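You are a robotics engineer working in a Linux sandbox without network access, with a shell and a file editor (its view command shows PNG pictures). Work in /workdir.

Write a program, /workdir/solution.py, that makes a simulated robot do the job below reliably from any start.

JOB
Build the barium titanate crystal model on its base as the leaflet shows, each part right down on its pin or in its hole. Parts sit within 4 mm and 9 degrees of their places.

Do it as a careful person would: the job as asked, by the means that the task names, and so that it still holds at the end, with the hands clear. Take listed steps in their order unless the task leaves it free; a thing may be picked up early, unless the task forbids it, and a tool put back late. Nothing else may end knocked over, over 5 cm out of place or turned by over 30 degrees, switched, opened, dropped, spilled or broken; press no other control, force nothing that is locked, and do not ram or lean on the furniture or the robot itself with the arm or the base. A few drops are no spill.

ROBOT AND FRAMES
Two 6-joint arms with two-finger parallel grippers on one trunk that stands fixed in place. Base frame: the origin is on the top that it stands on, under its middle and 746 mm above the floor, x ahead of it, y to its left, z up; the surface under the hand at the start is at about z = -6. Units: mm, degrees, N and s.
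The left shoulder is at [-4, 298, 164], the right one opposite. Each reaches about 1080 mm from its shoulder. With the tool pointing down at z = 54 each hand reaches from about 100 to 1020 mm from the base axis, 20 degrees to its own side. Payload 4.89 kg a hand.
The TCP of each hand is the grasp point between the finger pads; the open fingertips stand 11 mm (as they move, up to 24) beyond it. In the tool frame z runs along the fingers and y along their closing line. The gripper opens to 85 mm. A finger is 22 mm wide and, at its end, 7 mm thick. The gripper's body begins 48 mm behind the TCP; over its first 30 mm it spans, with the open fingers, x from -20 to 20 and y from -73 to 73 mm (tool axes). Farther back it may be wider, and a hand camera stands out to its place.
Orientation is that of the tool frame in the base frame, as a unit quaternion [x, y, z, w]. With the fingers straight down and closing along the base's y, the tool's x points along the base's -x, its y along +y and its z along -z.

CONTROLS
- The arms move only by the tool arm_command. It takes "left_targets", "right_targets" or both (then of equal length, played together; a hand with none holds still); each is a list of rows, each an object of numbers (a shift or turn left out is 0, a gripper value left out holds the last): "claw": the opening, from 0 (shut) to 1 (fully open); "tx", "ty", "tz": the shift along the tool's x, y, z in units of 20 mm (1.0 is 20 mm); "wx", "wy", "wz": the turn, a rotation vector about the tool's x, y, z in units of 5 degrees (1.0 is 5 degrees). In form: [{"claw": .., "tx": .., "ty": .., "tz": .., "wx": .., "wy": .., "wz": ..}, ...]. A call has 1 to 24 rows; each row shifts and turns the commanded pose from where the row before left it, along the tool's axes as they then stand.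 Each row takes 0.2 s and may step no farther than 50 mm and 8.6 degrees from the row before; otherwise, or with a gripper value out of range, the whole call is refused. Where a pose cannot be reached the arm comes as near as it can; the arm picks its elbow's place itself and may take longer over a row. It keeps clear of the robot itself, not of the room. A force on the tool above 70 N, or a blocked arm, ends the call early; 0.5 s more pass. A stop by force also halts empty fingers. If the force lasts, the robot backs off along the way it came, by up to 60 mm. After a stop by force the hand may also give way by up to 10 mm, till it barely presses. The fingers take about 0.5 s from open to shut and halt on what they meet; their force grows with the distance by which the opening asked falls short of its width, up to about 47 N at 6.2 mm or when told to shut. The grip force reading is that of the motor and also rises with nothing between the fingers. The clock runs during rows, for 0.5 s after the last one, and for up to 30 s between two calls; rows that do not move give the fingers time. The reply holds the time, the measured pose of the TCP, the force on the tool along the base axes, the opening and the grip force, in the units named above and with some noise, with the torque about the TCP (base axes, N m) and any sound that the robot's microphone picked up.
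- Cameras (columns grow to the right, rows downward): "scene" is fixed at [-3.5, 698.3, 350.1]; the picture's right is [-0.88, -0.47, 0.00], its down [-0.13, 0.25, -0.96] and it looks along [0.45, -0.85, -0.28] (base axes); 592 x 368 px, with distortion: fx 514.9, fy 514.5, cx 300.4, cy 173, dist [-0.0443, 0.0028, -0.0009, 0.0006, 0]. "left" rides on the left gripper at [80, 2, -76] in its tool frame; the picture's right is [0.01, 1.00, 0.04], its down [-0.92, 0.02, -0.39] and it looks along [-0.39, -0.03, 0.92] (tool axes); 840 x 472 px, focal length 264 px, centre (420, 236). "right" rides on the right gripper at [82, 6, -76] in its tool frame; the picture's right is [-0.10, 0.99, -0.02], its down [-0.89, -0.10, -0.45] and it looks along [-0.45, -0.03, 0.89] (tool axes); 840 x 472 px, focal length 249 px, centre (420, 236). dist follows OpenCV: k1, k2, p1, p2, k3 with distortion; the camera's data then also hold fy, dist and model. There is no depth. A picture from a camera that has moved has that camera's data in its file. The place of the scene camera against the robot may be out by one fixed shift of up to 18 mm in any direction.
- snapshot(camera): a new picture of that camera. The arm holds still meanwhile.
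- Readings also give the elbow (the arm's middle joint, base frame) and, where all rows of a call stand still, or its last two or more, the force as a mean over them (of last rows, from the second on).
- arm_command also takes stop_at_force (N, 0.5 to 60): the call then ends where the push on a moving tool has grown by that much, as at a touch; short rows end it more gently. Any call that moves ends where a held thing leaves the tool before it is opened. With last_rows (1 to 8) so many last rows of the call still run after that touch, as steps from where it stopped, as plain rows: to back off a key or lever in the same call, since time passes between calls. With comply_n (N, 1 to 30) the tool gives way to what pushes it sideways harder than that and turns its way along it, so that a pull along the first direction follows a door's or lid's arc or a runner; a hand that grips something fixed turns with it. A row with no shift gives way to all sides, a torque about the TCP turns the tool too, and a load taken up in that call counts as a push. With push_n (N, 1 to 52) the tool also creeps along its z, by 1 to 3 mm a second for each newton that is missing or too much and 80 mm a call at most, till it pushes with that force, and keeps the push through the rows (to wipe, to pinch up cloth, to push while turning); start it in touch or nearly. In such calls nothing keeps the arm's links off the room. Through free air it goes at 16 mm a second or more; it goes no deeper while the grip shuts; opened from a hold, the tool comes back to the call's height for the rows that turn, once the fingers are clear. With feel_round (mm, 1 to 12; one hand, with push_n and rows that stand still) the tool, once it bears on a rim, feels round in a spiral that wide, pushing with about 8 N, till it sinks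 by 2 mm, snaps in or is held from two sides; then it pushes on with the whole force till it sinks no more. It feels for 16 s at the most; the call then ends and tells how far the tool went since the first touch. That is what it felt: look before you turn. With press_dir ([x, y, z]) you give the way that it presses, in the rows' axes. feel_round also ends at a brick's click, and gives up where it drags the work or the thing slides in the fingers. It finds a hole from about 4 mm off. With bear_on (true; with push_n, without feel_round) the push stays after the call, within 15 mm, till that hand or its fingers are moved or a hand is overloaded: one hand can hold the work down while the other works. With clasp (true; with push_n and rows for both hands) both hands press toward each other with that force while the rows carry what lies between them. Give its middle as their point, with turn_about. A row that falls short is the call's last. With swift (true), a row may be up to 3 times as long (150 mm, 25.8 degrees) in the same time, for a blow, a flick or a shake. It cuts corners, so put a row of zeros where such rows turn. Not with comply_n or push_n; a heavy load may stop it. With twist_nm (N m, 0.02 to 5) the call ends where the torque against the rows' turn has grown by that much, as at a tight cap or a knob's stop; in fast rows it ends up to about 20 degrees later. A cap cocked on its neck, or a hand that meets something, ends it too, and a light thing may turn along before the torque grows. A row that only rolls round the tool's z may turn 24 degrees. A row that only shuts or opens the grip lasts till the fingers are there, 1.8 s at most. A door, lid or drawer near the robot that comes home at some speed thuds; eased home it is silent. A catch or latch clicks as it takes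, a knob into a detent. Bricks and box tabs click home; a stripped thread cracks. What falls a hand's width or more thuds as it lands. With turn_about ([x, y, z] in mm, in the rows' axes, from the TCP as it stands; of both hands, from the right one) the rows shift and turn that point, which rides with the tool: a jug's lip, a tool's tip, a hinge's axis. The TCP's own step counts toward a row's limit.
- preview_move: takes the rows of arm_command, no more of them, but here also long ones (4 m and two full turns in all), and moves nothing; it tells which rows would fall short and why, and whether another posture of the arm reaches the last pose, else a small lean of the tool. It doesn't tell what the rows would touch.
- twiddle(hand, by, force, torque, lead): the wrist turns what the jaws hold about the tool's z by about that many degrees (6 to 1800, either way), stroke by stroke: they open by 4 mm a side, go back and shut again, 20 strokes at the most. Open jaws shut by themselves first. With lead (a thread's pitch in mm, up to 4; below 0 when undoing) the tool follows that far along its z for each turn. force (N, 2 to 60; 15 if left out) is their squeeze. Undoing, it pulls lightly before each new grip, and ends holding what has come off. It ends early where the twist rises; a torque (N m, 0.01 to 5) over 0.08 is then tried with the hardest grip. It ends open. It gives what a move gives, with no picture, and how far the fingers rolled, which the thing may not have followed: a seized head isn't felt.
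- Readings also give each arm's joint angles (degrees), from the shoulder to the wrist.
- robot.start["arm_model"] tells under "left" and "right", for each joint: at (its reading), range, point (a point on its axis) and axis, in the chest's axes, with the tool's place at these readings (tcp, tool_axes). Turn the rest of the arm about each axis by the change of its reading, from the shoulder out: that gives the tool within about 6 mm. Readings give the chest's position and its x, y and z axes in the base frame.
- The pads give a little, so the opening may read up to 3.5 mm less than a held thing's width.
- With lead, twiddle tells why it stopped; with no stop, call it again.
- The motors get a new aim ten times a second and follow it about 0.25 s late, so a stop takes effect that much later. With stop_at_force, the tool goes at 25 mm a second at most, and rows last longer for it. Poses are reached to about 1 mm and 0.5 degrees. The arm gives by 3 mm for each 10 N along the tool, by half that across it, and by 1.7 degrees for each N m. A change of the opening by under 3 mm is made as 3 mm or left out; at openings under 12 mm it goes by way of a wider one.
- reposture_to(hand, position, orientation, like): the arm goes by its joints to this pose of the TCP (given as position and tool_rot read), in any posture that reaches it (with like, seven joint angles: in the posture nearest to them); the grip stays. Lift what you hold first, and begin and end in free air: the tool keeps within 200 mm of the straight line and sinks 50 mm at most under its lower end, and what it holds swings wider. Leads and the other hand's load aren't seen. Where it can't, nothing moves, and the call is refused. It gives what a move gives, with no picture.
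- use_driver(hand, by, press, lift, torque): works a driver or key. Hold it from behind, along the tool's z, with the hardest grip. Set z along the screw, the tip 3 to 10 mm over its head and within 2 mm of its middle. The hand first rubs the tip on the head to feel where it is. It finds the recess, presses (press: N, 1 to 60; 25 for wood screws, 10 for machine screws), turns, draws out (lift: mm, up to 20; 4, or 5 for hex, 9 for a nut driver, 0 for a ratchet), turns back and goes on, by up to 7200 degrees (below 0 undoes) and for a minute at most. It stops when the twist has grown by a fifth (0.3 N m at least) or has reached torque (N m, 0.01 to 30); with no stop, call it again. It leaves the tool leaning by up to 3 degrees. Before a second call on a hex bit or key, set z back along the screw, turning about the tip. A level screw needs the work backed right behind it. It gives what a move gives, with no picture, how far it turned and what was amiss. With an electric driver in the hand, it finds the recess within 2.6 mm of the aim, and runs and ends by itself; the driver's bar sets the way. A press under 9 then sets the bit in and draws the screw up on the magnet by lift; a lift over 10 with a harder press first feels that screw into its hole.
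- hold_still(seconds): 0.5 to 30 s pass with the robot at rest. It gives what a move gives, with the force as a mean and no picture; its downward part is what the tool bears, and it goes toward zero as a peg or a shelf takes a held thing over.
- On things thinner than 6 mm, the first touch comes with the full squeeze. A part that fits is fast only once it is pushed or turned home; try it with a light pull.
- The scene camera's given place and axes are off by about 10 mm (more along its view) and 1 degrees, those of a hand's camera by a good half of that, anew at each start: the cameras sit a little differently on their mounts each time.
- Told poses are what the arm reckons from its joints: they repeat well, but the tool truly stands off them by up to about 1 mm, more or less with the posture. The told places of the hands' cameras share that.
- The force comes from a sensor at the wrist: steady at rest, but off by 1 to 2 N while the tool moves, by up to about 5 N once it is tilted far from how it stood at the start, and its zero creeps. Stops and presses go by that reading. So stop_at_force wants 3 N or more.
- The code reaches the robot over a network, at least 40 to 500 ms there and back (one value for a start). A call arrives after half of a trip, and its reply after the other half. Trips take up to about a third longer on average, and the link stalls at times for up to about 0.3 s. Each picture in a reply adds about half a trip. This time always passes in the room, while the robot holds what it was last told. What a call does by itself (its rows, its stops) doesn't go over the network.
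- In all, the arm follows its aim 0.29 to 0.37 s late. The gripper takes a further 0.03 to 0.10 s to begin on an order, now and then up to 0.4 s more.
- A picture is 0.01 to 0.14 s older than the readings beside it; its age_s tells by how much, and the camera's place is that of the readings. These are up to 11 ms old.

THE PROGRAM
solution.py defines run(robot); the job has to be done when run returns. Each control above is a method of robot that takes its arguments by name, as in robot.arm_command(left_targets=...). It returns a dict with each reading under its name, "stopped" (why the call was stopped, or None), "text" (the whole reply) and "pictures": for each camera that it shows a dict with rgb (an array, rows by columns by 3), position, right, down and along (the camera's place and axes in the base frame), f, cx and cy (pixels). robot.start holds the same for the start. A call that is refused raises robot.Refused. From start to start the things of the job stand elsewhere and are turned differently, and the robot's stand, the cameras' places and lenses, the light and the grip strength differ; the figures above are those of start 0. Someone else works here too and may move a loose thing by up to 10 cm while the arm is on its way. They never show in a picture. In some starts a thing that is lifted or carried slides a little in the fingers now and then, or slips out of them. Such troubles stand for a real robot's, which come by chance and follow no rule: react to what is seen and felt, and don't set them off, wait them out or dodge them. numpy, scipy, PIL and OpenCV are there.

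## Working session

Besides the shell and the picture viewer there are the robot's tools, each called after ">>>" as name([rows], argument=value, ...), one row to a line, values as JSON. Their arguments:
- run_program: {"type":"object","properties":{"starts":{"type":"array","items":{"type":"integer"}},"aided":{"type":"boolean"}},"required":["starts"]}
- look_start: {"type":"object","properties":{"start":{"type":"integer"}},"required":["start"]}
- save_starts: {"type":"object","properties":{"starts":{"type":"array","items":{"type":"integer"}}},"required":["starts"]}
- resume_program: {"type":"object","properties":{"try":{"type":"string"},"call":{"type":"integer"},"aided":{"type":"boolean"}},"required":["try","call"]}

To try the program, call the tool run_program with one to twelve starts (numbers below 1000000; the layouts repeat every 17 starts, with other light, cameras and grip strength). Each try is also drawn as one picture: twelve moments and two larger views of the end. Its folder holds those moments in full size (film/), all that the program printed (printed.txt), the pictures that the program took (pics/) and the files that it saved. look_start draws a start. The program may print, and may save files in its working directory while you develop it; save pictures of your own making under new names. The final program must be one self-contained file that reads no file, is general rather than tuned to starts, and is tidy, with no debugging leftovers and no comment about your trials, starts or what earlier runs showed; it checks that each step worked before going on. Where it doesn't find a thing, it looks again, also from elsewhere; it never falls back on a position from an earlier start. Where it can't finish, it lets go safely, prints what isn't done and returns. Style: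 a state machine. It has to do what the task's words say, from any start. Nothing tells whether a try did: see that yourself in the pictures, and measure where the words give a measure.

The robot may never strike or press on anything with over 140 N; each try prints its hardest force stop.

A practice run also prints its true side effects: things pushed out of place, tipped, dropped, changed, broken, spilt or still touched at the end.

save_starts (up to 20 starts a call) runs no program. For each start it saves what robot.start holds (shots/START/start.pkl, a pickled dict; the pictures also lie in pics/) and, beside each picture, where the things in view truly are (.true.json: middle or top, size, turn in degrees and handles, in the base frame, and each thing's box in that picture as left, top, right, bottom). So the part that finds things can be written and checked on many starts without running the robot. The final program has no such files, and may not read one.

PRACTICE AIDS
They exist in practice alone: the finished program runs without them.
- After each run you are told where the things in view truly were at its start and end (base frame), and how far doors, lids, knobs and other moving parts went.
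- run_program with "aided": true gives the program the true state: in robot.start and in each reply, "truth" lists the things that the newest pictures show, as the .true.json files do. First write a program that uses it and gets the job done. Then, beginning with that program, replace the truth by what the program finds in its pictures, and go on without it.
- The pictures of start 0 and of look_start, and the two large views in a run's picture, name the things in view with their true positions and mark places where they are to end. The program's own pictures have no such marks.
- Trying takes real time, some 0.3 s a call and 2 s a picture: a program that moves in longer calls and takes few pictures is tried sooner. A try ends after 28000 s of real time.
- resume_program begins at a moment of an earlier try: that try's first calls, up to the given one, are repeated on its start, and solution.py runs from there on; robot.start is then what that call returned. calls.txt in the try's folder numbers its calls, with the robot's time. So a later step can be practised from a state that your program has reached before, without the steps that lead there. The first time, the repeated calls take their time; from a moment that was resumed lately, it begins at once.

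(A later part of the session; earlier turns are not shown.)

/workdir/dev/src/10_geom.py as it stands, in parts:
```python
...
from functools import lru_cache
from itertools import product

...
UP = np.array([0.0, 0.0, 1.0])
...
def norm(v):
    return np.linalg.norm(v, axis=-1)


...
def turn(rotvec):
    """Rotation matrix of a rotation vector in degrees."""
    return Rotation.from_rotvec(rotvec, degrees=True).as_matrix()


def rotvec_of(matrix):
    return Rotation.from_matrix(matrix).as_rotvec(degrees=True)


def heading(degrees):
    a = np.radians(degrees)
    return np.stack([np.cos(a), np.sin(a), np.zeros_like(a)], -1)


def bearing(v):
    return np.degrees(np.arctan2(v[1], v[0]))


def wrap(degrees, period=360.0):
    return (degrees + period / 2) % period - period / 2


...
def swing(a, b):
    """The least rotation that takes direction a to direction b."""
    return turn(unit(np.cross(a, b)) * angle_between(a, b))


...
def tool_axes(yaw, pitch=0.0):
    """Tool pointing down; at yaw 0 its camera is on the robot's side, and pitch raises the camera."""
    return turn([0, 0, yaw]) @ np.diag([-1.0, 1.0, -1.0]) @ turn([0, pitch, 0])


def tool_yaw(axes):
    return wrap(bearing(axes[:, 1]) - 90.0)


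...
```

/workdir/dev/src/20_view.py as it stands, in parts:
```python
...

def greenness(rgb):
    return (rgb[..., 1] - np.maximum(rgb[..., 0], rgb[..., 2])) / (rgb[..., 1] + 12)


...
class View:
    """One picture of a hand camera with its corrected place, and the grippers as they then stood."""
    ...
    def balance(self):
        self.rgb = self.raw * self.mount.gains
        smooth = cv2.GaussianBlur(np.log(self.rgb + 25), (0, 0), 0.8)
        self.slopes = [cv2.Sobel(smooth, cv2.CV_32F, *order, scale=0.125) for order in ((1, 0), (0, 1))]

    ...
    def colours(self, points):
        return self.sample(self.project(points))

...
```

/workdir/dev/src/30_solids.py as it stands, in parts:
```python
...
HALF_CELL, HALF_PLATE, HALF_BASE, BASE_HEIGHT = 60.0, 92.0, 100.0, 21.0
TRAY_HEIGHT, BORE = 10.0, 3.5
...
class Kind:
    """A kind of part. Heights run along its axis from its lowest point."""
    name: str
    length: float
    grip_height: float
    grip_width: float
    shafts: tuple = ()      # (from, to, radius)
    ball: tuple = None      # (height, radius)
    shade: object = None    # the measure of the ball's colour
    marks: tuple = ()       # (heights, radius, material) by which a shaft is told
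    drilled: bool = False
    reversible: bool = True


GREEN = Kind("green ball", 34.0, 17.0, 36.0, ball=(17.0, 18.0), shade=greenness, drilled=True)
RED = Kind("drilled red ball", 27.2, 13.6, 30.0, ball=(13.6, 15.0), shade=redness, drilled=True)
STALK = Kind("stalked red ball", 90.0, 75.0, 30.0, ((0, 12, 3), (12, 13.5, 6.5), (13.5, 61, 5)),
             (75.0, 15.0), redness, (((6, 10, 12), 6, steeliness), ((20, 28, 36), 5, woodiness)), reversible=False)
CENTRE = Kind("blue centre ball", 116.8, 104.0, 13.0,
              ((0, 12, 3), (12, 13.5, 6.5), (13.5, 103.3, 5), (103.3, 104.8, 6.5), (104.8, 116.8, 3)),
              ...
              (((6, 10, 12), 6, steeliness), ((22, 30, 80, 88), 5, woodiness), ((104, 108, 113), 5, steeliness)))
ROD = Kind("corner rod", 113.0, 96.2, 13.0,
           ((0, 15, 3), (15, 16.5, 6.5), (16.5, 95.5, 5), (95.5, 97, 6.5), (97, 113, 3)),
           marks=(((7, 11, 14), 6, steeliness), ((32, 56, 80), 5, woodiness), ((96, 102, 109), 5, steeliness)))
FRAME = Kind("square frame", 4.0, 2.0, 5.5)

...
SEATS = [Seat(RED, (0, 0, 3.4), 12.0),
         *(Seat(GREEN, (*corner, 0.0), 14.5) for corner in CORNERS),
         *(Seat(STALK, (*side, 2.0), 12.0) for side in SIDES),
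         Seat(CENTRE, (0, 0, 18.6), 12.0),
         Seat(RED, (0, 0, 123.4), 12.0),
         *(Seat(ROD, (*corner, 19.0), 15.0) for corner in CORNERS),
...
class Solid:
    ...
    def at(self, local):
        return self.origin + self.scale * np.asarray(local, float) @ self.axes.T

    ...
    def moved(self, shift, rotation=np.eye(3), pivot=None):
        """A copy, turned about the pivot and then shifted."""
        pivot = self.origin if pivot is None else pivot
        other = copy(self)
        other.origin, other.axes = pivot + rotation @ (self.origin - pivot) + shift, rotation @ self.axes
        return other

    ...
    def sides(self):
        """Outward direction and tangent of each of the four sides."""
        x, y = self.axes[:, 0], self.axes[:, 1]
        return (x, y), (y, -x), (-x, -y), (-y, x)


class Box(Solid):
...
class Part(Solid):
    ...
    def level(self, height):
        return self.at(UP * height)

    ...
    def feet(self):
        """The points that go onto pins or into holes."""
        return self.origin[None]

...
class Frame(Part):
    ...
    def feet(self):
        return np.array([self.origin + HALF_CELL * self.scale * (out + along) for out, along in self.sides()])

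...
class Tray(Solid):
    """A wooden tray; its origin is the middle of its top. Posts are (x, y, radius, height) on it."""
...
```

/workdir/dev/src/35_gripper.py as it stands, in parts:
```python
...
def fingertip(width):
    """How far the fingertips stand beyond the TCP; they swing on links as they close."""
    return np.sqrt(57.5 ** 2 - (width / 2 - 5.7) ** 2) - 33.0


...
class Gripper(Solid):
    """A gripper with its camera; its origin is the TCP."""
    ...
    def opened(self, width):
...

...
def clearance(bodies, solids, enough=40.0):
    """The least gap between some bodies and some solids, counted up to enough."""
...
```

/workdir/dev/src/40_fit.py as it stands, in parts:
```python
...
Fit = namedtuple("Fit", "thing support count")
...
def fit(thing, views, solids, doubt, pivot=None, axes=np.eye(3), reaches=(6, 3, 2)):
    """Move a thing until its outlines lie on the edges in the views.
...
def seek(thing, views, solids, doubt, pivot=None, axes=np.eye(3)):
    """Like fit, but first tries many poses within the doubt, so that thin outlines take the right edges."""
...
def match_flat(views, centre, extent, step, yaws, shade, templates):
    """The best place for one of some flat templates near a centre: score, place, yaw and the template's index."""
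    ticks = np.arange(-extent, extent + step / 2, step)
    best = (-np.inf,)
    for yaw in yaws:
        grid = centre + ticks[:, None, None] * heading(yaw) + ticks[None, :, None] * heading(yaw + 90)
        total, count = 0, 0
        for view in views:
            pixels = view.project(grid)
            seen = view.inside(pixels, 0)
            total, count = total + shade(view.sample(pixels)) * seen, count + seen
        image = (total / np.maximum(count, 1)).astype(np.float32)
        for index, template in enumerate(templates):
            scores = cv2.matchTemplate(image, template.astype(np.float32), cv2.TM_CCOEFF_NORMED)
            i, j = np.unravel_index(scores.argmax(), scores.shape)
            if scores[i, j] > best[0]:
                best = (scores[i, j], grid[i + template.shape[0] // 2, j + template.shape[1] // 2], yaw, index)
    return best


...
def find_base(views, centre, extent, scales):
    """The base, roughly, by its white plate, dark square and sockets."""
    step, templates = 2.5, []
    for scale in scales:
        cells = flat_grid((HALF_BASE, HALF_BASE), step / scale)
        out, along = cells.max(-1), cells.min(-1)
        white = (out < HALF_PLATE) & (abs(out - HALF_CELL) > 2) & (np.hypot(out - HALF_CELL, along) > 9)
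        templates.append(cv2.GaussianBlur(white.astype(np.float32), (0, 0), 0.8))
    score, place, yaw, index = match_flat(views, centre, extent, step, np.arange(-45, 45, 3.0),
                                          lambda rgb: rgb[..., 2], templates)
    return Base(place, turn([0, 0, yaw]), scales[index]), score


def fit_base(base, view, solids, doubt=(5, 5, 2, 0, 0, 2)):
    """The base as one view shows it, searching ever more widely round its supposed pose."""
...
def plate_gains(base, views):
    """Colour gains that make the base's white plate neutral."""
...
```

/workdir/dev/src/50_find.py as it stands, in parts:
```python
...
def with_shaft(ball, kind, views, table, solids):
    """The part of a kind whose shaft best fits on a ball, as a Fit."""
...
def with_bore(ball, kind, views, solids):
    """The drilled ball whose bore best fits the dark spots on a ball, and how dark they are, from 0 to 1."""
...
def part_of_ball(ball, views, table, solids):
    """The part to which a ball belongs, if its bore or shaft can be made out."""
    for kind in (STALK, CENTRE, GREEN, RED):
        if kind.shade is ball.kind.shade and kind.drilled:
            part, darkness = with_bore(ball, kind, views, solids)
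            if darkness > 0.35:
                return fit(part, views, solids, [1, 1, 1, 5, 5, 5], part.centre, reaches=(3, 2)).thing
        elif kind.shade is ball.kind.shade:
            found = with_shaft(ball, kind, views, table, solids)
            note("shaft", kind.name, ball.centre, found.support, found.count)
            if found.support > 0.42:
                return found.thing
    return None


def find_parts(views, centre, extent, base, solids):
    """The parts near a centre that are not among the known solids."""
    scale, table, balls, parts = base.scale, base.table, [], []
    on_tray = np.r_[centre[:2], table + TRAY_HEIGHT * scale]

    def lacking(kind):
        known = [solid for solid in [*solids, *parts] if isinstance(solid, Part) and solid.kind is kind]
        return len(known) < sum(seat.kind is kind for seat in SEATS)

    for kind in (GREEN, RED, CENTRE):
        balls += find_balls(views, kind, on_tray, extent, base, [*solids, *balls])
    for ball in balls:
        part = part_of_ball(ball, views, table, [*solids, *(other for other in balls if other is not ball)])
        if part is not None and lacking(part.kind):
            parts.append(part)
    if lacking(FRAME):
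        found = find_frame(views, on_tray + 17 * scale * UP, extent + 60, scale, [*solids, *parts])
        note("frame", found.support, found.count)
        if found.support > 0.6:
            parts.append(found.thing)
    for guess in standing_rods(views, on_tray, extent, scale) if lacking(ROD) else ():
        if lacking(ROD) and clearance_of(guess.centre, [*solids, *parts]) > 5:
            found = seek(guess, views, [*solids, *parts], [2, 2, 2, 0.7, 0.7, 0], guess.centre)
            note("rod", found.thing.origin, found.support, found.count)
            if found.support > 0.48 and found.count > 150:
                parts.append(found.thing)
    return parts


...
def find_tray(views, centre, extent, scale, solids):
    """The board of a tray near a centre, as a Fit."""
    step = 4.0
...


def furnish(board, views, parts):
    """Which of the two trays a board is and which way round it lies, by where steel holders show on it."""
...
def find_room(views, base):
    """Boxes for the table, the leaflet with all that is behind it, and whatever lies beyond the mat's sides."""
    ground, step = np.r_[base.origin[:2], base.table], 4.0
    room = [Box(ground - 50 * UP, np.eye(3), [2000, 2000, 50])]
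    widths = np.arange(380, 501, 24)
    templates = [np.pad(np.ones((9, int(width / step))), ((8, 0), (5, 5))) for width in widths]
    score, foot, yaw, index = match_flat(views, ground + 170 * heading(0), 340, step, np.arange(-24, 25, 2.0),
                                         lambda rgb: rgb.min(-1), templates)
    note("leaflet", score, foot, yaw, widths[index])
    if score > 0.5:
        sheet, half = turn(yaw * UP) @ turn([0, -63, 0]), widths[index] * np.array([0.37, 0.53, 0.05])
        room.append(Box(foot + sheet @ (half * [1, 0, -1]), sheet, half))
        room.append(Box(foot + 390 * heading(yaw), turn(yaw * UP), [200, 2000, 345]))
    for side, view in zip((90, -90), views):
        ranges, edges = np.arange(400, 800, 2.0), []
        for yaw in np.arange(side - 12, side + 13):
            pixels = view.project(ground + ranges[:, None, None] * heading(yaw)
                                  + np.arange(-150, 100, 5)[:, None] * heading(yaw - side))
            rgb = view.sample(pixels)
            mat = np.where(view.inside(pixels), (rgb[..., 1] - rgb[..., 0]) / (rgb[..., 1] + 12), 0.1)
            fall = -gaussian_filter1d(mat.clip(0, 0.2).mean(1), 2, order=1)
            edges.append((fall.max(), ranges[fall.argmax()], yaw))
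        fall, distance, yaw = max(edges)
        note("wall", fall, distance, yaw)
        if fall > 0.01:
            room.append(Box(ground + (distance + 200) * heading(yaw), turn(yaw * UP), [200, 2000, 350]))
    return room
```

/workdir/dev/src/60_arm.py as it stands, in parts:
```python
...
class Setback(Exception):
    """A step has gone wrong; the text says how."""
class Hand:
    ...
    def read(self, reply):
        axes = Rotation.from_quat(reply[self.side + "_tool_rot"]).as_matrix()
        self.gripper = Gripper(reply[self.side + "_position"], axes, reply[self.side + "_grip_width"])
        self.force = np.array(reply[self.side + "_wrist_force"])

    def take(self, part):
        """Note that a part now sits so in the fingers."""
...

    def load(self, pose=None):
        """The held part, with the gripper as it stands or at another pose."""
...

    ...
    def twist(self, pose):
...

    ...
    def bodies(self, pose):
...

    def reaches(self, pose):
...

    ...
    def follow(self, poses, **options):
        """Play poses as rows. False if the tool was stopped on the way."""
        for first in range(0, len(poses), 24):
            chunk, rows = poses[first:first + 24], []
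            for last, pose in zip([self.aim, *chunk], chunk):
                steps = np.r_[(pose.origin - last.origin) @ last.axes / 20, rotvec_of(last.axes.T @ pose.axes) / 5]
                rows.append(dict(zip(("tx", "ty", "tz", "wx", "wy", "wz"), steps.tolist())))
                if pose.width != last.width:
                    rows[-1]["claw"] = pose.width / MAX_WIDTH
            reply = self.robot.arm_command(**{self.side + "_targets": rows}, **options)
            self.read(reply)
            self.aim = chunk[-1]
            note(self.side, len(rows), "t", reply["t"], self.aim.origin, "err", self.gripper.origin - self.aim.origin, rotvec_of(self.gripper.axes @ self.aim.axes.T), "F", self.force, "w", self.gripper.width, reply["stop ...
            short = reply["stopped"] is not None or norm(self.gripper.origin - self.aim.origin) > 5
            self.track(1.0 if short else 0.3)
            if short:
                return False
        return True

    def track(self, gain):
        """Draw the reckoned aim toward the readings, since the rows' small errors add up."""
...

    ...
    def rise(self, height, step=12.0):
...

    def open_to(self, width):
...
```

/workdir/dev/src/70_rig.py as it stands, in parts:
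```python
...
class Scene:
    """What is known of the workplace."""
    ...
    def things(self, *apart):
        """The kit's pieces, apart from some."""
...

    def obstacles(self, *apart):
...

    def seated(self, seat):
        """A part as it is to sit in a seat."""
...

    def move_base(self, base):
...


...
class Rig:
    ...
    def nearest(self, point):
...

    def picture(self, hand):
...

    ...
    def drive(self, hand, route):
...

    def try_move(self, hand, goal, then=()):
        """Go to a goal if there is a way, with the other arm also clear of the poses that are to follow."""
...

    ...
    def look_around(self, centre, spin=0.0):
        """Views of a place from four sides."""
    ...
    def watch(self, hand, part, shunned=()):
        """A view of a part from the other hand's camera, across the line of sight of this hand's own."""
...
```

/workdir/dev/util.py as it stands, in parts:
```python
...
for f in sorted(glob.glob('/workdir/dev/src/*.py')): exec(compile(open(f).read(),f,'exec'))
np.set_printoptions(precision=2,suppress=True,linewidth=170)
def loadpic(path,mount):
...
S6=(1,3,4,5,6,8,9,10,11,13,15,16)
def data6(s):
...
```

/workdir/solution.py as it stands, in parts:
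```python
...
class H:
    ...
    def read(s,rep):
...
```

```bash
cd /workdir; python - <<'E'
p='dev/src/30_solids.py'; s=open(p).read()
s=s.replace("    grip_width: float\n","    grip_width: float\n    bite: float             # how far the fingertips reach past the grip\n")
s=s.replace('34.0, 17.0, 36.0,','34.0, 17.0, 36.0, 12.0,').replace('27.2, 13.6, 30.0,','27.2, 13.6, 30.0, 9.5,').replace('90.0, 75.0, 30.0,','90.0, 75.0, 30.0, 16.0,')
s=s.replace('116.8, 104.0, 13.0,','116.8, 104.0, 13.0, 22.0,').replace('113.0, 96.2, 13.0,','113.0, 96.2, 13.0, 22.0,').replace('4.0, 2.0, 5.5)','4.0, 2.0, 5.5, 9.0)')
open(p,'w').write(s)
E
cat > dev/src/80_grasp.py <<'E'
# ---------------------------------------------------------------- planning grasps

Grasp = namedtuple("Grasp", "hand part pose")
HOVER, LEAST_GAP, GOOD_GAP = 55.0, 2.0, 8.0


def crowding(gap):
    """The cost of a narrow gap, in rows of travel."""
    return 1.5 * max(GOOD_GAP - gap, 0) ** 2


def grasp_poses(part):
    """Open grippers round a part, each with the cost of its awkwardness."""
    kind, width = part.kind, part.kind.grip_width * part.scale
    if kind is FRAME:
        holds = [(part.centre + HALF_CELL * part.scale * out, bearing(out) + side)
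                 for out, _ in part.sides() for side in (90, -90)]
    else:
        holds = [(part.level(kind.grip_height), yaw) for yaw in range(-180, 180, 15)]
    for (point, yaw), pitch in product(holds, (0, 15, -15, 30, -30, 45)):
        axes = tool_axes(yaw, pitch)
        for gap, lift in product((8.0, 4.5), (0.0, 3.0, 6.0) if kind.drilled else (0.0,)):
            origin = point - (fingertip(width) - kind.bite) * axes[:, 2] + lift * UP
            yield abs(pitch) + 4 * (8 - gap) + 30 * lift / kind.bite, Gripper(origin, axes, width + 2 * gap)


def cheapest(options, extra_cost):
    """Options in the order of their whole cost, working out the extra part only as needed."""
    queue = [(cost, False, index) for index, (cost, _) in enumerate(options)]
    heapq.heapify(queue)
    while queue:
        cost, whole, index = heapq.heappop(queue)
        if whole:
            yield options[index][1]
        elif (extra := extra_cost(options[index][1])) is not None:
            heapq.heappush(queue, (cost + extra, True, index))


def stroke_cost(hand, pose, shut_width, obstacles):
    """The cost of crowding where fingers come down, shut or open, and go up again; None if they would touch."""
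    poses = [pose, pose.opened(shut_width)]
    if clearance(poses, obstacles, LEAST_GAP) < LEAST_GAP or not hand.reaches(pose):
        return None
    raised = [each.moved(height * UP) for each in poses for height in (6, 30)]
    links = clearance(hand.links(pose), obstacles, GOOD_GAP)
    return crowding(clearance(raised, obstacles, GOOD_GAP)) + crowding(links + 3) if links > 0 else None


def grasps(rig, parts):
    """Ways to take one of some parts, the best first."""
    options = []
    for part in parts:
        for awkwardness, pose in grasp_poses(part):
            for hand in rig.hands:
                turning = abs(wrap(tool_yaw(pose.axes))) / 12
                far = 0 if hand is rig.nearest(part.centre) else 45
                options.append((awkwardness + turning + far, Grasp(hand, part, pose)))

    def extra_cost(grasp):
        hand, part, pose = grasp
        if hand.links(pose) is None or clearance(hand.bodies(pose), [part], LEAST_GAP) < LEAST_GAP:
            return None
        return stroke_cost(hand, pose, part.kind.grip_width * part.scale, rig.scene.obstacles(part))

    return cheapest(options, extra_cost)


def seating_pose(hand, goal, spin=0.0):
    """The gripper's pose that brings the held part upright to a goal, turned about the vertical by about spin."""
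    part = hand.load()
    rotation = turn(spin * UP) @ swing(part.axis, UP)
    if part.kind is FRAME:
        rotation = turn(wrap(bearing(goal.axes[:, 0]) - bearing(rotation @ part.axes[:, 0]), 90) * UP) @ rotation
    return hand.gripper.moved(goal.origin - part.origin, rotation, part.origin).opened(0)


def seatings(rig, hand, goal):
    """The gripper's poses that bring the held part to a goal, the best first."""
    poses = [seating_pose(hand, goal, spin) for spin in range(0, 360, 90 if goal.kind is FRAME else 15)]
    options = [(abs(hand.twist(pose) - hand.twist(hand.aim)) / 30 + abs(tool_yaw(pose.axes)) / 10, pose)
               for pose in poses]
    width = hand.gripper.width
    return cheapest(options, lambda pose: stroke_cost(hand, pose.opened(width + LET_GO), width, rig.scene.obstacles()))


E
sed -i 's/^HOVER, LEAST_GAP, GOOD_GAP = .*/HOVER, LET_GO, LEAST_GAP, GOOD_GAP = 55.0, 16.0, 2.0, 8.0/' dev/src/80_grasp.py
sed -i '1s/^/import heapq\n/' dev/src/10_geom.py
cat > dev/src/90_job.py <<'E'
# ---------------------------------------------------------------- the job

class State(Enum):
    PREPARE = auto()
    SURVEY = auto()
    APPROACH = auto()
    GRASP = auto()
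    CARRY = auto()
    ALIGN = auto()
    INSERT = auto()
    RELEASE = auto()
    RECOVER = auto()
    INSPECT = auto()
    FINISH = auto()
    DONE = auto()


class Builder:
    """The state machine. Each state is a method that does its step, checks it and names the next state."""
    PATIENCE, TOUCH, STANDOFF = 8, 5.0, 20.0

    def __init__(self, robot):
        self.robot, self.scene = robot, Scene()
        self.rig = Rig(robot, self.scene)
        self.to_survey, self.setbacks = [], 0
        self.seat = self.hand = self.part = self.pose = None

    def run(self):
        state = State.PREPARE
        while state is not State.DONE:
            note("==", state.name, len(self.scene.placed), checkpoint(self, state))
            try:
                state = getattr(self, state.name.lower())()
            except (Setback, self.robot.Refused) as trouble:
                note("!!", trouble)
                print(f"{state.name.lower()}: {trouble}")
                self.setbacks += 1
                if state is State.FINISH:
                    return
                state = State.RECOVER if self.setbacks <= self.PATIENCE else State.FINISH

    def prepare(self):
        """Find the base, the trays and the surroundings, and calibrate both cameras on the base."""
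        rig, scene = self.rig, self.scene
        for hand in rig.hands:
            rig.drive(hand, hand.leg(hand.aim, hand.aim.moved((350 - hand.aim.origin[2]) * UP).opened(MAX_WIDTH)))
        for ahead, aside in ((340, -40), (460, -40), (340, 80), (400, -140)):
            for hand in rig.hands:
                post = Gripper([ahead, aside + 240 * hand.sign, 345], tool_axes(0, 8), MAX_WIDTH)
                rig.drive(hand, hand.leg(hand.aim, post))
            overviews = [rig.picture(hand) for hand in rig.hands]
            base, score = find_base(overviews, np.array([ahead, aside, 15.0]), 330, np.arange(0.9, 1.07, 0.04))
            if score > 0.6:
                break
        else:
            raise Setback("the base is not to be seen")
        for hand, overview in zip(rig.hands, overviews):
            self.lay_out(base, overviews)
            base = self.calibrate(hand, base, overview)
        self.lay_out(base, overviews)
        self.to_survey = [tray.origin for tray in scene.trays]
        return State.SURVEY

    def lay_out(self, base, overviews):
        scene = self.scene
        scene.base, scene.room = base, find_room(overviews, base)
        beside = base.at(UP * (TRAY_HEIGHT - BASE_HEIGHT))
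        scene.trays = [find_tray([view], beside + 290 * heading(side), 310, base.scale, [base]).thing
                       for side, view in zip((90, -90), overviews)]
        scene.unseen = [Box(tray.origin, tray.axes, [*(Tray.HALF + 5), 122]) for tray in scene.trays]
        note("layout", base.origin, base.scale, [tray.origin for tray in scene.trays])

    def calibrate(self, hand, base, overview):
        views = [overview]
        for yaw, pitch, out in ((-70, -15, 30), (-25, 25, 40), (20, -25, 10), (70, 10, 50),
                                (40, 20, 20), (0, -20, -20), (-45, 0, 0), (0, 10, -10)):
            place = base.origin + out * heading(hand.sign * yaw) + 150 * UP
            if self.rig.try_move(hand, Gripper(place, tool_axes(hand.sign * yaw, pitch), MAX_WIDTH)):
                views.append(self.rig.picture(hand))
            if len(views) > 4:
                found = calibrate(calibrate(base, views).thing, views)
                note("calibrated", found.support, found.count, found.thing.origin, found.thing.scale, hand.mount.error)
                if found.support > 0.85 and found.count > 4:
                    hand.mount.gains = plate_gains(found.thing, views)
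                    overview.balance()
                    return found.thing
        raise Setback(f"the {hand.side} camera can't be calibrated")

    def survey(self):
        """Look at a place from all sides and note the tray and the loose parts there."""
        scene, centre = self.scene, self.to_survey[-1]
        views = self.rig.look_around(centre, 35.0 * (self.setbacks % 3))
        if len(views) < 2:
            raise Setback("there is no place to look from")
        kept = [part for part in scene.loose if abs(part.centre - centre)[:2].max() > 165]
        scene.loose = kept + find_parts(views, centre, 175, scene.base, [scene.base, *scene.placed.values(), *kept])
        for index, tray in enumerate(scene.trays):
            if norm(tray.origin - centre) < 180:
                found = find_tray(views, tray.origin, 280, tray.scale, scene.things(tray))
                note("tray", found.thing.origin, found.support, found.count)
                if found.support > 0.5:
                    scene.trays[index] = furnish(found.thing, views, scene.loose)
        scene.unseen = [box for box in scene.unseen if norm(box.origin - centre) > 50]
        note([(type(t).__name__, bearing(t.axes[:, 0])) for t in scene.trays], *(f"\n   {p.kind.name} {p.origin} {p.tilt:.1f}" for p in scene.loose[len(kept):]))
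        self.to_survey.pop()
        return State.SURVEY if self.to_survey else State.APPROACH

    def approach(self):
        """Choose a part for the next seat, go over it and make sure that it is still there."""
        rig, scene = self.rig, self.scene
        self.seat = next((seat for seat in SEATS if seat not in scene.placed), None)
        if self.seat is None:
            return State.INSPECT
        parts = [part for part in scene.loose if part.kind is self.seat.kind and part.tilt < 12]
        for hand, part, pose in islice(grasps(rig, parts), 40):
            high = max(HOVER, scene.base.table + 175 - pose.origin[2])
            if rig.try_move(hand, pose.moved(high * UP), then=[pose]):
                break
        else:
            self.to_survey = [tray.origin for tray in scene.trays]
            raise Setback(f"no {self.seat.kind.name} is within reach")
        for height in [high, HOVER] if high > HOVER + 30 else [high]:
            if height != high:
                rig.drive(hand, hand.leg(hand.aim, pose.moved(height * UP)))
            view = rig.picture(hand)
            found = seek(part, [view], scene.things(part), [2, 2, 0.3, 0.3, 0.3, 1], part.centre)
            note("sighted", part.kind.name, found.thing.centre - part.centre, found.support, found.count, tool_yaw(pose.axes), pose.axis, pose.width)
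            if found.support < 0.4:
                self.to_survey = [np.r_[part.centre[:2], scene.trays[0].origin[2]]]
                raise Setback(f"the {part.kind.name} is no longer where it was")
            pose = pose.moved(found.thing.level(part.kind.grip_height) - part.level(part.kind.grip_height))
            scene.loose[scene.loose.index(part)] = part = found.thing
        self.hand, self.part, self.pose = hand, part, pose
        return State.GRASP

    def grasp(self):
        """Come down round the part, shut the fingers and draw it straight up."""
        hand, part, pose = self.hand, self.part, self.pose
        near = pose.moved(12 * UP)
        over = pose.moved((hand.aim.origin[2] - pose.origin[2] - 3) * UP)
        if not hand.follow([over, *hand.leg(over, near, 20), *hand.leg(near, pose, 4)], stop_at_force=self.TOUCH):
            hand.rise(HOVER)
            self.to_survey = [np.r_[part.centre[:2], self.scene.trays[0].origin[2]]]
            raise Setback(f"the fingers met something beside the {part.kind.name}")
        hand.open_to(0)
        hand.take(part)
        self.scene.loose.remove(part)
        self.check_hold()
        hand.rise(28)
        self.check_hold()
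        return State.CARRY

    def holding(self):
        hand = self.hand
        return bool(hand and hand.hold) and hand.gripper.width > 0.3 * hand.load().kind.grip_width

    def check_hold(self):
        if not self.holding():
            raise Setback(f"the {self.seat.kind.name} is not in the fingers")

    def carry(self):
        """Bring the part over its seat."""
        goal = self.scene.seated(self.seat)
        for pose in seatings(self.rig, self.hand, goal):
            if self.rig.try_move(self.hand, pose.moved((self.seat.entry + self.STANDOFF) * UP), then=[pose]):
                self.check_hold()
                return State.ALIGN
        raise Setback(f"there is no free way to the seat of the {goal.kind.name}")

    def stereo(self, part, shunned=()):
        """Views of a part near the model from both hands, made to agree on where the base is."""
        scene = self.scene
        views = [self.rig.watch(self.hand, part, shunned), self.rig.picture(self.hand)]
        theirs, own = (fit_base(scene.base, view, [*scene.things(scene.base), part]) for view in views)
        note("base", own.thing.origin - scene.base.origin, own.support, own.count, theirs.thing.origin - scene.base.origin, theirs.support, theirs.count)
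        if min(own.support, theirs.support) < 0.55:
            raise Setback("the base can't be made out")
        views[0].offset = own.thing.origin - theirs.thing.origin
        scene.move_base(own.thing)
        return views

    def see_load(self):
        """Measure how the part sits in the fingers. Gives the views."""
        hand, part = self.hand, self.hand.load()
        views = self.stereo(part)
        for doubt in ([1.5, 0.5, 1.5, 1, 2, 1], [5, 1, 8, 3, 12, 3]):
            found = seek(part, views, self.scene.things(), doubt, hand.gripper.at(10 * UP), hand.gripper.axes)
            note("load", (found.thing.origin - part.origin) @ hand.gripper.axes, rotvec_of(swing(part.axis, found.thing.axis)) @ hand.gripper.axes, found.support, found.count)
            if found.support > 0.55:
                hand.take(found.thing)
                return views
        raise Setback(f"the {part.kind.name} can't be made out in the fingers")

    def true_seat(self, views):
        """The part as it is to enter its seat, by where the holes or tips that take it really are."""
        scene, goal = self.scene, self.scene.seated(self.seat)
        mouths = goal.feet() + self.seat.entry * goal.scale * UP
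        shifts = np.zeros_like(mouths)
        for index, mouth in enumerate(mouths):
            for bearer in scene.placed.values():
                if norm(bearer.level(bearer.kind.length) - mouth) < 6:
                    found = seek(bearer, views, [*scene.things(bearer), self.hand.load()], [0.5, 0.5, 0.5, 1, 1, 0])
                    note("bearer", found.thing.level(bearer.kind.length) - mouth, found.thing.tilt, found.support, found.count)
                    if found.support > 0.5:
                        top = found.thing.centre if bearer.kind.drilled else found.thing.level(bearer.kind.length)
                        shifts[index, :2] = (top - mouth)[:2]
        arms = goal.feet() - goal.origin
        spin = np.degrees(np.cross(arms, shifts).sum(0) / max((arms ** 2).sum(), 1))
        return goal.moved(shifts.mean(0), turn(spin))

    def align(self):
        """Set the part upright and right over its pin or hole."""
        hand = self.hand
        self.pose = seating_pose(hand, self.true_seat(self.see_load()))
        over = self.pose.moved((self.seat.entry + self.STANDOFF) * UP)
        if norm(over.origin - hand.aim.origin) > 6 or hand.load().tilt > 5:
            self.rig.drive(hand, hand.leg(hand.aim, over, 10))
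            self.pose = seating_pose(hand, self.true_seat(self.see_load()))
        return State.INSERT

    def offset(self, part):
        """How far a part is from its seat: sideways and upward in mm, and its tilt in degrees."""
        away = part.centre - self.scene.seated(self.seat).centre
        note("offset", away, part.tilt)
        return norm(away[:2]), away[2], part.tilt

    def insert(self):
        """Lower the part gently until it bears, and see that it is right down."""
        hand = self.hand
        over, near, under = (self.pose.moved(height * UP) for height in (self.seat.entry + 12, self.seat.entry + 3, -1.5))
        hand.follow([*hand.leg(hand.aim, over, 10), near, *hand.leg(near, under, 2.2)], stop_at_force=self.TOUCH)
        self.check_hold()
        note("depth", hand.gripper.origin - self.pose.origin)
        if hand.gripper.origin[2] - self.pose.origin[2] < 3:
            self.see_load()
            aside, high, tilt = self.offset(hand.load())
            if aside < 3 and abs(high) < 2.5 and tilt < (2 if self.seat.kind is FRAME else 7):
                return State.RELEASE
        raise Setback(f"the {self.seat.kind.name} did not go right down")

    def release(self):
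        """Let go, draw the hand up and see that the part has stayed."""
        hand, scene = self.hand, self.scene
        hand.track(1.0)
        hand.hold = None
        hand.open_to(hand.gripper.width + LET_GO)
        scene.placed[self.seat] = scene.seated(self.seat)
        hand.rise(HOVER, 20)
        views = self.stereo(scene.placed[self.seat])
        part = scene.placed[self.seat]
        found = seek(part, views, scene.things(part), [1, 1, 2, 1.5, 1.5, 0.5], part.centre)
        note("stayed", found.support, found.count)
        aside, high, tilt = self.offset(found.thing)
        self.setbacks = 0
        return State.APPROACH

    def recover(self):
        """Get clear after a setback, and pick the job up again."""
        hand = self.hand
        if self.scene.base is None:
            return State.PREPARE
        if self.holding():
            hand.rise(25)
            return State.CARRY
        if hand and hand.hold:
            self.to_survey = [np.r_[hand.gripper.origin[:2], self.scene.trays[0].origin[2]]]
            hand.hold = None
            hand.open_to(hand.gripper.width + LET_GO)
            hand.rise(HOVER)
        return State.SURVEY if self.to_survey else State.APPROACH

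    def inspect(self):
        """Look the finished model over."""
        scene = self.scene
        views = self.rig.look_around(scene.base.at(40 * UP))
        for self.seat, part in scene.placed.items():
            found = seek(part, views, scene.things(part), [1, 1, 2, 1.5, 1.5, 0.5], part.centre)
            note("final", part.kind.name, found.support, found.count, self.offset(found.thing))
        return State.FINISH

    def finish(self):
        """Draw both hands clear and report."""
        for hand in self.rig.hands:
            self.rig.try_move(hand, Gripper([340, 300 * hand.sign - 40, 330], tool_axes(0), hand.aim.width))
        missing = [seat.kind.name for seat in SEATS if seat not in self.scene.placed]
        print("Not fitted: " + ", ".join(missing) if missing else "The model is built.")
        return State.DONE


def run(robot):
    Builder(robot).run()
E
sed -i 's/from itertools import product/from itertools import islice, product/' dev/src/10_geom.py
cat > dev/devtail.py <<'E'


# ---- development only
import io, pickle, time, traceback, types
np.set_printoptions(precision=2, suppress=True, linewidth=200)
_DEV = dict(out=None, calls=[], states=[], t0=time.process_time())
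def note(*a):
    a = ['%.2f' % x if isinstance(x, (float, np.floating)) else x for x in a]
    print('[%d]' % len(_DEV['calls']), *a, file=_DEV['out'], flush=True)
def extras(rep):
    return {a: b for a, b in rep.items() if not a.startswith(('left', 'right', 'chest', 'text', 'pictures', 'truth', 'stopped')) and a != 't' and b is not None} or ''
def _names():
    return {id(v): k for k, v in globals().items() if isinstance(v, (type, types.FunctionType, Kind)) and getattr(v, '__module__', None) == Kind.__module__}
def dumps(obj, robot=None):
    names = _names(); f = io.BytesIO(); p = pickle.Pickler(f, 2)
    p.persistent_id = lambda o: 'robot' if o is robot and o is not None else names.get(id(o)); p.dump(obj); return f.getvalue()
def loads(data, robot=None):
    u = pickle.Unpickler(io.BytesIO(data)); u.persistent_load = lambda n: robot if n == 'robot' else globals()[n]; return u.load()
Gripper.__reduce_ex__ = lambda s, proto: (Gripper, (s.origin, s.axes, s.width))
def checkpoint(builder, state):
    _DEV['states'].append((len(_DEV['calls']), state.name, dumps(builder, builder.robot)))
    return '#%d cpu %.0f' % (len(_DEV['states']) - 1, time.process_time() - _DEV['t0'])
class Recorder:
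    def __init__(s, robot): s._r = robot; s.start = robot.start; s.Refused = robot.Refused
    def __getattr__(s, name):
        def call(**k):
            rep = getattr(s._r, name)(**k)
            keep = dict(rep); keep['pictures'] = {c: {a: b for a, b in p.items() if a != 'rgb'} for c, p in (rep.get('pictures') or {}).items()}
            _DEV['calls'].append((name, k, keep)); return rep
        return call
_run = run
def run(robot):
    _DEV['out'] = open('out.txt', 'w'); t0 = time.time()
    try: _run(Recorder(robot))
    except Exception: note(traceback.format_exc()); print('CRASH', traceback.format_exc()[-300:])
    note('real', time.time() - t0)
    pickle.dump((_DEV['calls'], _DEV['states']), open('rec.pkl', 'wb'))
E
cat > dev/build.py <<'E'
import glob,sys,re
s=''.join(open(f).read() for f in sorted(glob.glob('/workdir/dev/src/*.py')))
if 'final' in sys.argv: s=''.join(l for l in s.splitlines(True) if not l.strip().startswith('note('))
else:
    s+=open('/workdir/dev/devtail.py').read()
    for f in sys.argv[1:]: s+=open(f).read()
open('/workdir/solution.py','w').write(s); compile(s,'solution.py','exec'); print(s.count('\n'),'lines')
E
python - <<'E'
p='/workdir/dev/util.py'; s=open(p).read()
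s=s.replace("np.set_printoptions(precision=2,suppress=True,linewidth=170)","exec(open('/workdir/dev/devtail.py').read())")
s+='''
class Replay:
    class Refused(Exception): pass
    def __init__(s,folder):
        s.folder=folder; s.calls,s.states=pickle.load(open(folder+'/rec.pkl','rb')); s.i=0
        fs=sorted((f for f in glob.glob(folder+'/pics/*.png') if not os.path.basename(f).startswith('000_')),key=lambda f:int(os.path.basename(f).split('_')[0]))
        idx=[i for i,c in enumerate(s.calls) if c[0]=='snapshot']; s.files=dict(zip(idx,fs[-len(idx):]))
    def reply(s,i):
        rep=dict(s.calls[i][2])
        if i in s.files: rep['pictures']={c:dict(p,rgb=cv2.imread(s.files[i])[...,::-1]) for c,p in rep['pictures'].items()}
        return rep
    def state(s,n):
        s.i=s.states[n][0]; return loads(s.states[n][2],s)
    def views(s,n):
        """the views taken during state n"""
        b=s.state(min(n+1,len(s.states)-1)); out=[]
        for i in range(s.states[n][0],s.states[n+1][0] if n+1<len(s.states) else len(s.calls)):
            if i in s.files:
                j=max(j for j in range(i) if s.calls[j][0]=='arm_command')
                for h in b.rig.hands: h.read(s.calls[j][2])
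                (c,p),=s.reply(i)['pictures'].items(); h=b.rig.hands[c=='right']
                out.append(View(p,h.mount,[h.gripper for h in b.rig.hands])); out[-1].side=c
        return out
    def __getattr__(s,name):
        if name.startswith('_'): raise AttributeError(name)
        def call(**k):
            assert s.calls[s.i][0]==name,('diverged',s.i,name); s.i+=1; return s.reply(s.i-1)
        return call
'''
open(p,'w').write(s)
E
python dev/build.py
cat > dev/t12.py <<'E'
exec(open('dev/util.py').read())
import time
TR=pickle.load(open('tmp/tray7.pkl','rb')); ALL={}
for s in (map(int,sys.argv[1:]) if sys.argv[1:] else S6):
    V,b,T=data6(s); k=b.scale; sc=Scene(); sc.base=b; LOG=[]; note=lambda *a:LOG.append(a); sc.room=find_room(V('home'),b); print(s,[np.round(x,2) if not isinstance(x,str) else x for a in LOG for x in a])
    for side in ('left','right'):
        LOG=[]
        t0=time.time(); vs=V('tray',side)+V('home',side); o,a,ball=TR[s,side]
        parts=find_parts(vs,o,175,b,sc.things()); sc.loose+=parts
        f=find_tray(vs,o,280,k,sc.things()); tr=furnish(f.thing,vs,parts); sc.trays.append(tr)
        print('  ',side,type(tr).__name__,ball==(type(tr) is BallTray) and tr.axes[:,0]@a[:,0]>.99,'%.2f'%f.support,''.join(p.kind.name[0] for p in parts),'tilt %.0f'%max(p.tilt for p in parts),'%.0fs'%(time.time()-t0),' '.join('%s%.2f'%(a[0][0],a[-2]) for a in LOG if a[-2]>.3))
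    ALL[s]=sc
open('tmp/scenes.pkl','wb').write(dumps(ALL))
E
python dev/t12.py | sed 's/np.float64//g; s/np.int64//g; s/array//g'
```

```text
1730 lines
1 ['leaflet', np.float32(0.82), ([487.19, -18.41,  -3.08]), (-6.0), (380), 'wall', np.float32(0.02), (660.0), (84), 'wall', np.float32(0.02), (540.0), (-95)]
   left RodTray True 0.89 sssscccc tilt 3 5s s0.50 s0.61 s0.54 f0.93 r0.68 r0.50 r0.63 r0.62
   right BallTray True 0.99 ggggggggddb tilt 3 3s s0.42 s0.78
3 ['leaflet', np.float32(0.74), ([508.52, 120.56,  -6.  ]), (-2.0), (380), 'wall', np.float32(0.02), (642.0), (90), 'wall', np.float32(0.03), (556.0), (-89)]
   left BallTray True 0.97 ggggggggddb tilt 1 4s s0.33 s0.70
   right RodTray True 0.95 ssssscccc tilt 3 5s s0.64 s0.46 s0.54 s0.64 f0.89 r0.62 r0.73 r0.72 r0.70
4 ['leaflet', np.float32(0.8), ([ 499.94, -131.47,   -1.23]), (-6.0), (428), 'wall', np.float32(0.02), (644.0), (81), 'wall', np.float32(0.03), (558.0), (-96)]
   left BallTray True 0.84 ggggggggddb tilt 2 6s s0.76
   right RodTray True 0.95 sssscccc tilt 2 6s s0.71 s0.53 s0.54 f0.82 r0.72 r0.58 r0.71 r0.73
5 ['leaflet', np.float32(0.8), ([478.42,  41.87,  -1.26]), (4.0), (380), 'wall', np.float32(0.01), (638.0), (95), 'wall', np.float32(0.03), (560.0), (-84)]
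   left RodTray True 0.82 sssscccc tilt 2 5s s0.54 s0.38 s0.64 s0.72 f0.93 r0.74 r0.64 r0.65 r0.64
   right BallTray True 0.94 ggggggggddb tilt 4 3s s0.72
6 ['leaflet', np.float32(0.82), ([522.31, -43.22,  -7.68]), (0.0), (380), 'wall', np.float32(0.02), (656.0), (89), 'wall', np.float32(0.03), (544.0), (-90)]
   left RodTray True 0.54 ssssscccc tilt 1 6s s0.56 s0.45 s0.63 s0.58 f0.92 r0.64 r0.59 r0.72 r0.64
   right BallTray True 0.83 ggggggggddb tilt 4 6s s0.74
8 ['leaflet', np.float32(0.86), ([ 490.68, -156.36,   -6.  ]), (0.0), (428), 'wall', np.float32(0.02), (660.0), (87), 'wall', np.float32(0.02), (540.0), (-92)]
   left BallTray True 0.94 ggggggggddb tilt 1 5s s0.40 s0.73 r0.30
   right RodTray True 0.80 ssssccc tilt 3 8s s0.54 s0.69 s0.71 f0.87 r0.50 r0.60 r0.70 r0.33
9 ['leaflet', np.float32(0.8), ([ 491.29, -161.51,   -3.28]), (-2.0), (428), 'wall', np.float32(0.02), (644.0), (84), 'wall', np.float32(0.02), (556.0), (-93)]
   left BallTray True 0.97 ggggggggddb tilt 2 5s s0.74
   right RodTray True 0.93 ssssscccc tilt 3 5s s0.58 s0.46 s0.76 s0.53 f0.89 r0.71 r0.73 r0.69 r0.72
10 ['leaflet', np.float32(0.82), ([521.32,  -4.73,  -3.63]), (-6.0), (380), 'wall', np.float32(0.01), (630.0), (83), 'wall', np.float32(0.02), (570.0), (-96)]
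   left RodTray True 0.98 ssssscccc tilt 3 4s s0.61 s0.44 s0.70 s0.73 f0.86 r0.69 r0.62 r0.64 r0.66
   right BallTray True 0.89 ggggggggddb tilt 2 3s s0.77
11 ['leaflet', np.float32(0.86), ([200.88,  46.06,  -8.81]), (4.0), (380), 'wall', np.float32(0.02), (648.0), (93), 'wall', np.float32(0.03), (554.0), (-87)]
   left RodTray True 0.70 ssssscccc tilt 1 5s s0.65 s0.65 s0.57 s0.51 f0.91 r0.77 r0.71 r0.74 r0.66
   right BallTray True 0.82 ggggggggddb tilt 3 5s s0.31 s0.77
13 ['leaflet', np.float32(0.79), ([527.9 ,  98.61,  -5.57]), (4.0), (380), 'wall', np.float32(0.02), (670.0), (92), 'wall', np.float32(0.03), (528.0), (-88)]
   left BallTray True 0.96 ggggggggddb tilt 2 5s s0.31 s0.68
   right RodTray True 0.85 ssssscccc tilt 3 6s s0.48 s0.67 s0.61 s0.69 f0.88 r0.80 r0.69 r0.56 r0.78
15 ['leaflet', np.float32(0.9), ([157.05,  17.44, -10.3 ]), (2.0), (380), 'wall', np.float32(0.02), (658.0), (85), 'wall', np.float32(0.02), (544.0), (-94)]
   left RodTray True 0.86 sssscccc tilt 2 6s s0.53 s0.61 s0.61 f0.93 r0.68 r0.55 r0.66 r0.64
   right BallTray True 0.90 ggggggggddb tilt 3 5s s0.68
16 ['leaflet', np.float32(0.87), ([ 495.64, -105.98,   -5.65]), (-6.0), (452), 'wall', np.float32(0.02), (650.0), (85), 'wall', np.float32(0.02), (550.0), (-95)]
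   left BallTray True 0.99 ggggggggddb tilt 1 6s s0.70
   right RodTray True 0.97 ssssscccc tilt 4 8s s0.60 s0.43 s0.51 s0.61 f0.98 r0.72 r0.62 r0.59 r0.67
```

```bash
cd /workdir; python - <<'E'
p='dev/src/50_find.py'; s=open(p).read()
a=s.index('    widths = np.arange(380'); b=s.index('    for side, view in zip((90, -90), views)')
s=s[:a]+'''    template = np.pad(np.ones((9, 95)), ((8, 0), (5, 5)))
    score, foot, yaw, _ = match_flat(views, ground + 200 * heading(0), (130, 340), step, np.arange(-24, 25, 2.0),
                                     whiteness, [template])
    if score > 0.5:
        lengths = np.arange(-300, 301, 4.0)
        line = foot + 12 * heading(yaw) + lengths[:, None] * heading(yaw + 90)
        paper = np.mean([whiteness(view.colours(line)) for view in views], 0)
        ends = lengths[np.flatnonzero(paper > 0.65 * np.median(paper[abs(lengths) < 150]))[[0, -1]]]
        sheet, half = turn(yaw * UP) @ turn([0, -63, 0]), np.ptp(ends) * np.array([0.37, 0.52, 0.05])
        note("leaflet", score, foot, yaw, ends)
        room.append(Box(foot + sheet @ [half[0], ends.mean(), -half[2]], sheet, half))
        room.append(Box(foot + 390 * heading(yaw), turn(yaw * UP), [200, 2000, 345]))
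'''+s[b:]
a=s.index('    for kind in (STALK, CENTRE, GREEN, RED):'); b=s.index('def find_parts')
s=s[:a]+'''    aloft = ball.centre[2] > table + 50
    for kind in (STALK, CENTRE, GREEN, RED) if aloft else (GREEN, RED, STALK, CENTRE):
        if kind.shade is ball.kind.shade and kind.drilled:
            part, darkness = with_bore(ball, kind, views, solids)
            if darkness > 0.35:
                return fit(part, views, solids, [1, 1, 1, 5, 5, 5], part.centre, reaches=(3, 2)).thing
        elif kind.shade is ball.kind.shade:
            found = with_shaft(ball, kind, views, table, solids)
            note("shaft", kind.name, ball.centre, found.support, found.count)
            if found.support > (0.3 if aloft else 0.42):
                return found.thing
    return None


'''+s[b:]
s=s.replace("lambda rgb: rgb[..., 2]","whiteness")
open(p,'w').write(s)
p='dev/src/40_fit.py'; s=open(p).read()
s=s.replace("lambda rgb: rgb[..., 2]","whiteness")
s=s.replace("    ticks = np.arange(-extent, extent + step / 2, step)\n","    along, aside = (np.arange(-half, half + step / 2, step) for half in np.broadcast_to(extent, 2))\n")
s=s.replace("ticks[:, None, None] * heading(yaw) + ticks[None, :, None] * heading(yaw + 90)","along[:, None, None] * heading(yaw) + aside[:, None] * heading(yaw + 90)")
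open(p,'w').write(s)
p='dev/src/20_view.py'; s=open(p).read()
s=s.replace("def greenness(","def whiteness(rgb):\n    return rgb.min(-1)\n\n\ndef greenness(")
open(p,'w').write(s)
E
python dev/t12.py | sed 's/np.float64//g; s/np.int64//g; s/array//g; s/np.float32//g' | cut -c1-70 | grep -v Ball
cat > dev/fake.py <<'E'
exec(open('dev/util.py').read())
import time
class Fake:
    class Refused(Exception): pass
    def __init__(s):
        s.h={'left':[np.array([340,200,345.]),tool_axes(0),85],'right':[np.array([340,-280,345.]),tool_axes(0),85]}; s.t=0; s.start=s.rep(); s.n=0
    def rep(s):
        r={'t':round(s.t,1),'stopped':None}
        for k,(p,R,w) in s.h.items(): r.update({k+'_position':p,k+'_tool_rot':Rotation.from_matrix(R).as_quat(),k+'_grip_width':w,k+'_wrist_force':[0,0,0]})
        return r
    def arm_command(s,**k):
        for side,h in s.h.items():
            for r in k.get(side+'_targets',[]):
                t=20*np.array([r[a] for a in('tx','ty','tz')]); w=5*np.array([r[a] for a in('wx','wy','wz')]); assert norm(t)<50 and norm(w)<8.6
                h[0]=h[0]+h[1]@t; h[1]=h[1]@turn(w); s.t+=.2
                if 'claw' in r: h[2]=r['claw']*85 or s.b.part.kind.grip_width*s.b.part.scale
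        s.t+=.8; s.n+=1; return s.rep()
ALL=loads(open('tmp/scenes.pkl','rb').read())
seek=lambda t,*a:Fit(t,1.,999); fit_base=seek; Rig.picture=lambda s,h:types.SimpleNamespace(); checkpoint=lambda *a:''
for s in (map(int,sys.argv[1:]) if sys.argv[1:] else S6):
    _DEV['out']=open(f'tmp/fake{s}.txt','w'); t0=time.time()
    r=Fake(); b=r.b=Builder(r); b.scene.__dict__.update(ALL[s].__dict__); sc=b.scene
    def prep():
        sc.unseen=[Box(t.origin,t.axes,[*(Tray.HALF+5),122]) for t in sc.trays]
        for t in sc.trays: print('views',len(b.rig.look_around(t.origin)),end=' ')
        sc.unseen=[]; return State.APPROACH
    b.prepare=prep; b.survey=lambda:State.FINISH
    b.run(); print(s,'sim %.0f calls %d cpu %.0f'%(r.t,r.n,time.time()-t0))
E
python dev/fake.py 3
```

```text
1 ['leaflet', (0.82), ([486.93, -19.25,  -3.08]), (-6.0), ([-300.,  18
   left RodTray True 0.89 sssscccc tilt 3 6s s0.50 s0.61 s0.54 f0.93 r
3 ['leaflet', (0.74), ([508.54, 121.61,  -6.  ]), (-2.0), ([-300.,  30
   right RodTray True 0.95 ssssscccc tilt 3 6s s0.64 s0.46 s0.54 s0.64
4 ['leaflet', (0.8), ([505.12, -80.59,  -1.23]), (-6.0), ([-284.,  164
   right RodTray True 0.95 sssscccc tilt 2 7s s0.71 s0.53 s0.54 f0.82 
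5 ['leaflet', (0.8), ([478.49,  39.78,  -1.26]), (4.0), ([-300.,  176.
   left RodTray True 0.85 ssssscccc tilt 2 6s s0.54 s0.38 s0.64 s0.72 
6 ['leaflet', (0.82), ([522.31, -43.22,  -7.68]), (0.0), ([-300.,  176
   left RodTray True 0.54 ssssscccc tilt 1 7s s0.56 s0.45 s0.63 s0.58 
8 ['leaflet', (0.83), ([ 490.68, -128.36,   -6.  ]), (0.0), ([-252.,  
   right RodTray True 0.80 ssssccc tilt 3 10s s0.54 s0.69 s0.71 f0.87 
9 ['leaflet', (0.78), ([ 492.98, -112.5 ,   -3.28]), (-2.0), ([-300., 
   right RodTray True 0.93 ssssscccc tilt 3 6s s0.58 s0.46 s0.76 s0.53
10 ['leaflet', (0.83), ([521.07,  -5.57,  -3.63]), (-6.0), ([-300.,  1
   left RodTray True 0.98 ssssscccc tilt 3 5s s0.61 s0.44 s0.70 s0.73 
11 ['leaflet', (0.76), ([541.35,  11.94,  -8.81]), (6.0), ([-280.,  16
   left RodTray True 0.70 ssssscccc tilt 1 6s s0.65 s0.65 s0.57 s0.51 
13 ['leaflet', (0.79), ([527.69, 100.51,  -5.57]), (4.0), ([-296.,  16
   right RodTray True 0.85 ssssscccc tilt 3 7s s0.48 s0.67 s0.61 s0.69
15 ['leaflet', (0.86), ([480.  , -13.96, -10.3 ]), (-6.0), ([-300.,  1
   left RodTray True 0.86 sssscccc tilt 2 7s s0.53 s0.61 s0.61 f0.93 r
16 ['leaflet', (0.86), ([499.98, -63.07,  -5.65]), (-6.0), ([-276.,  1
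   right RodTray True 0.97 ssssscccc tilt 4 9s s0.60 s0.43 s0.51 s0.61
views 4 views 4 The model is built.
3 sim 543 calls 221 cpu 41
```

```bash
cd /workdir
python dev/build.py; (OMP_NUM_THREADS=1 python dev/fake.py > tmp/fake.log 2>&1 &)
```

```text
1738 lines
```

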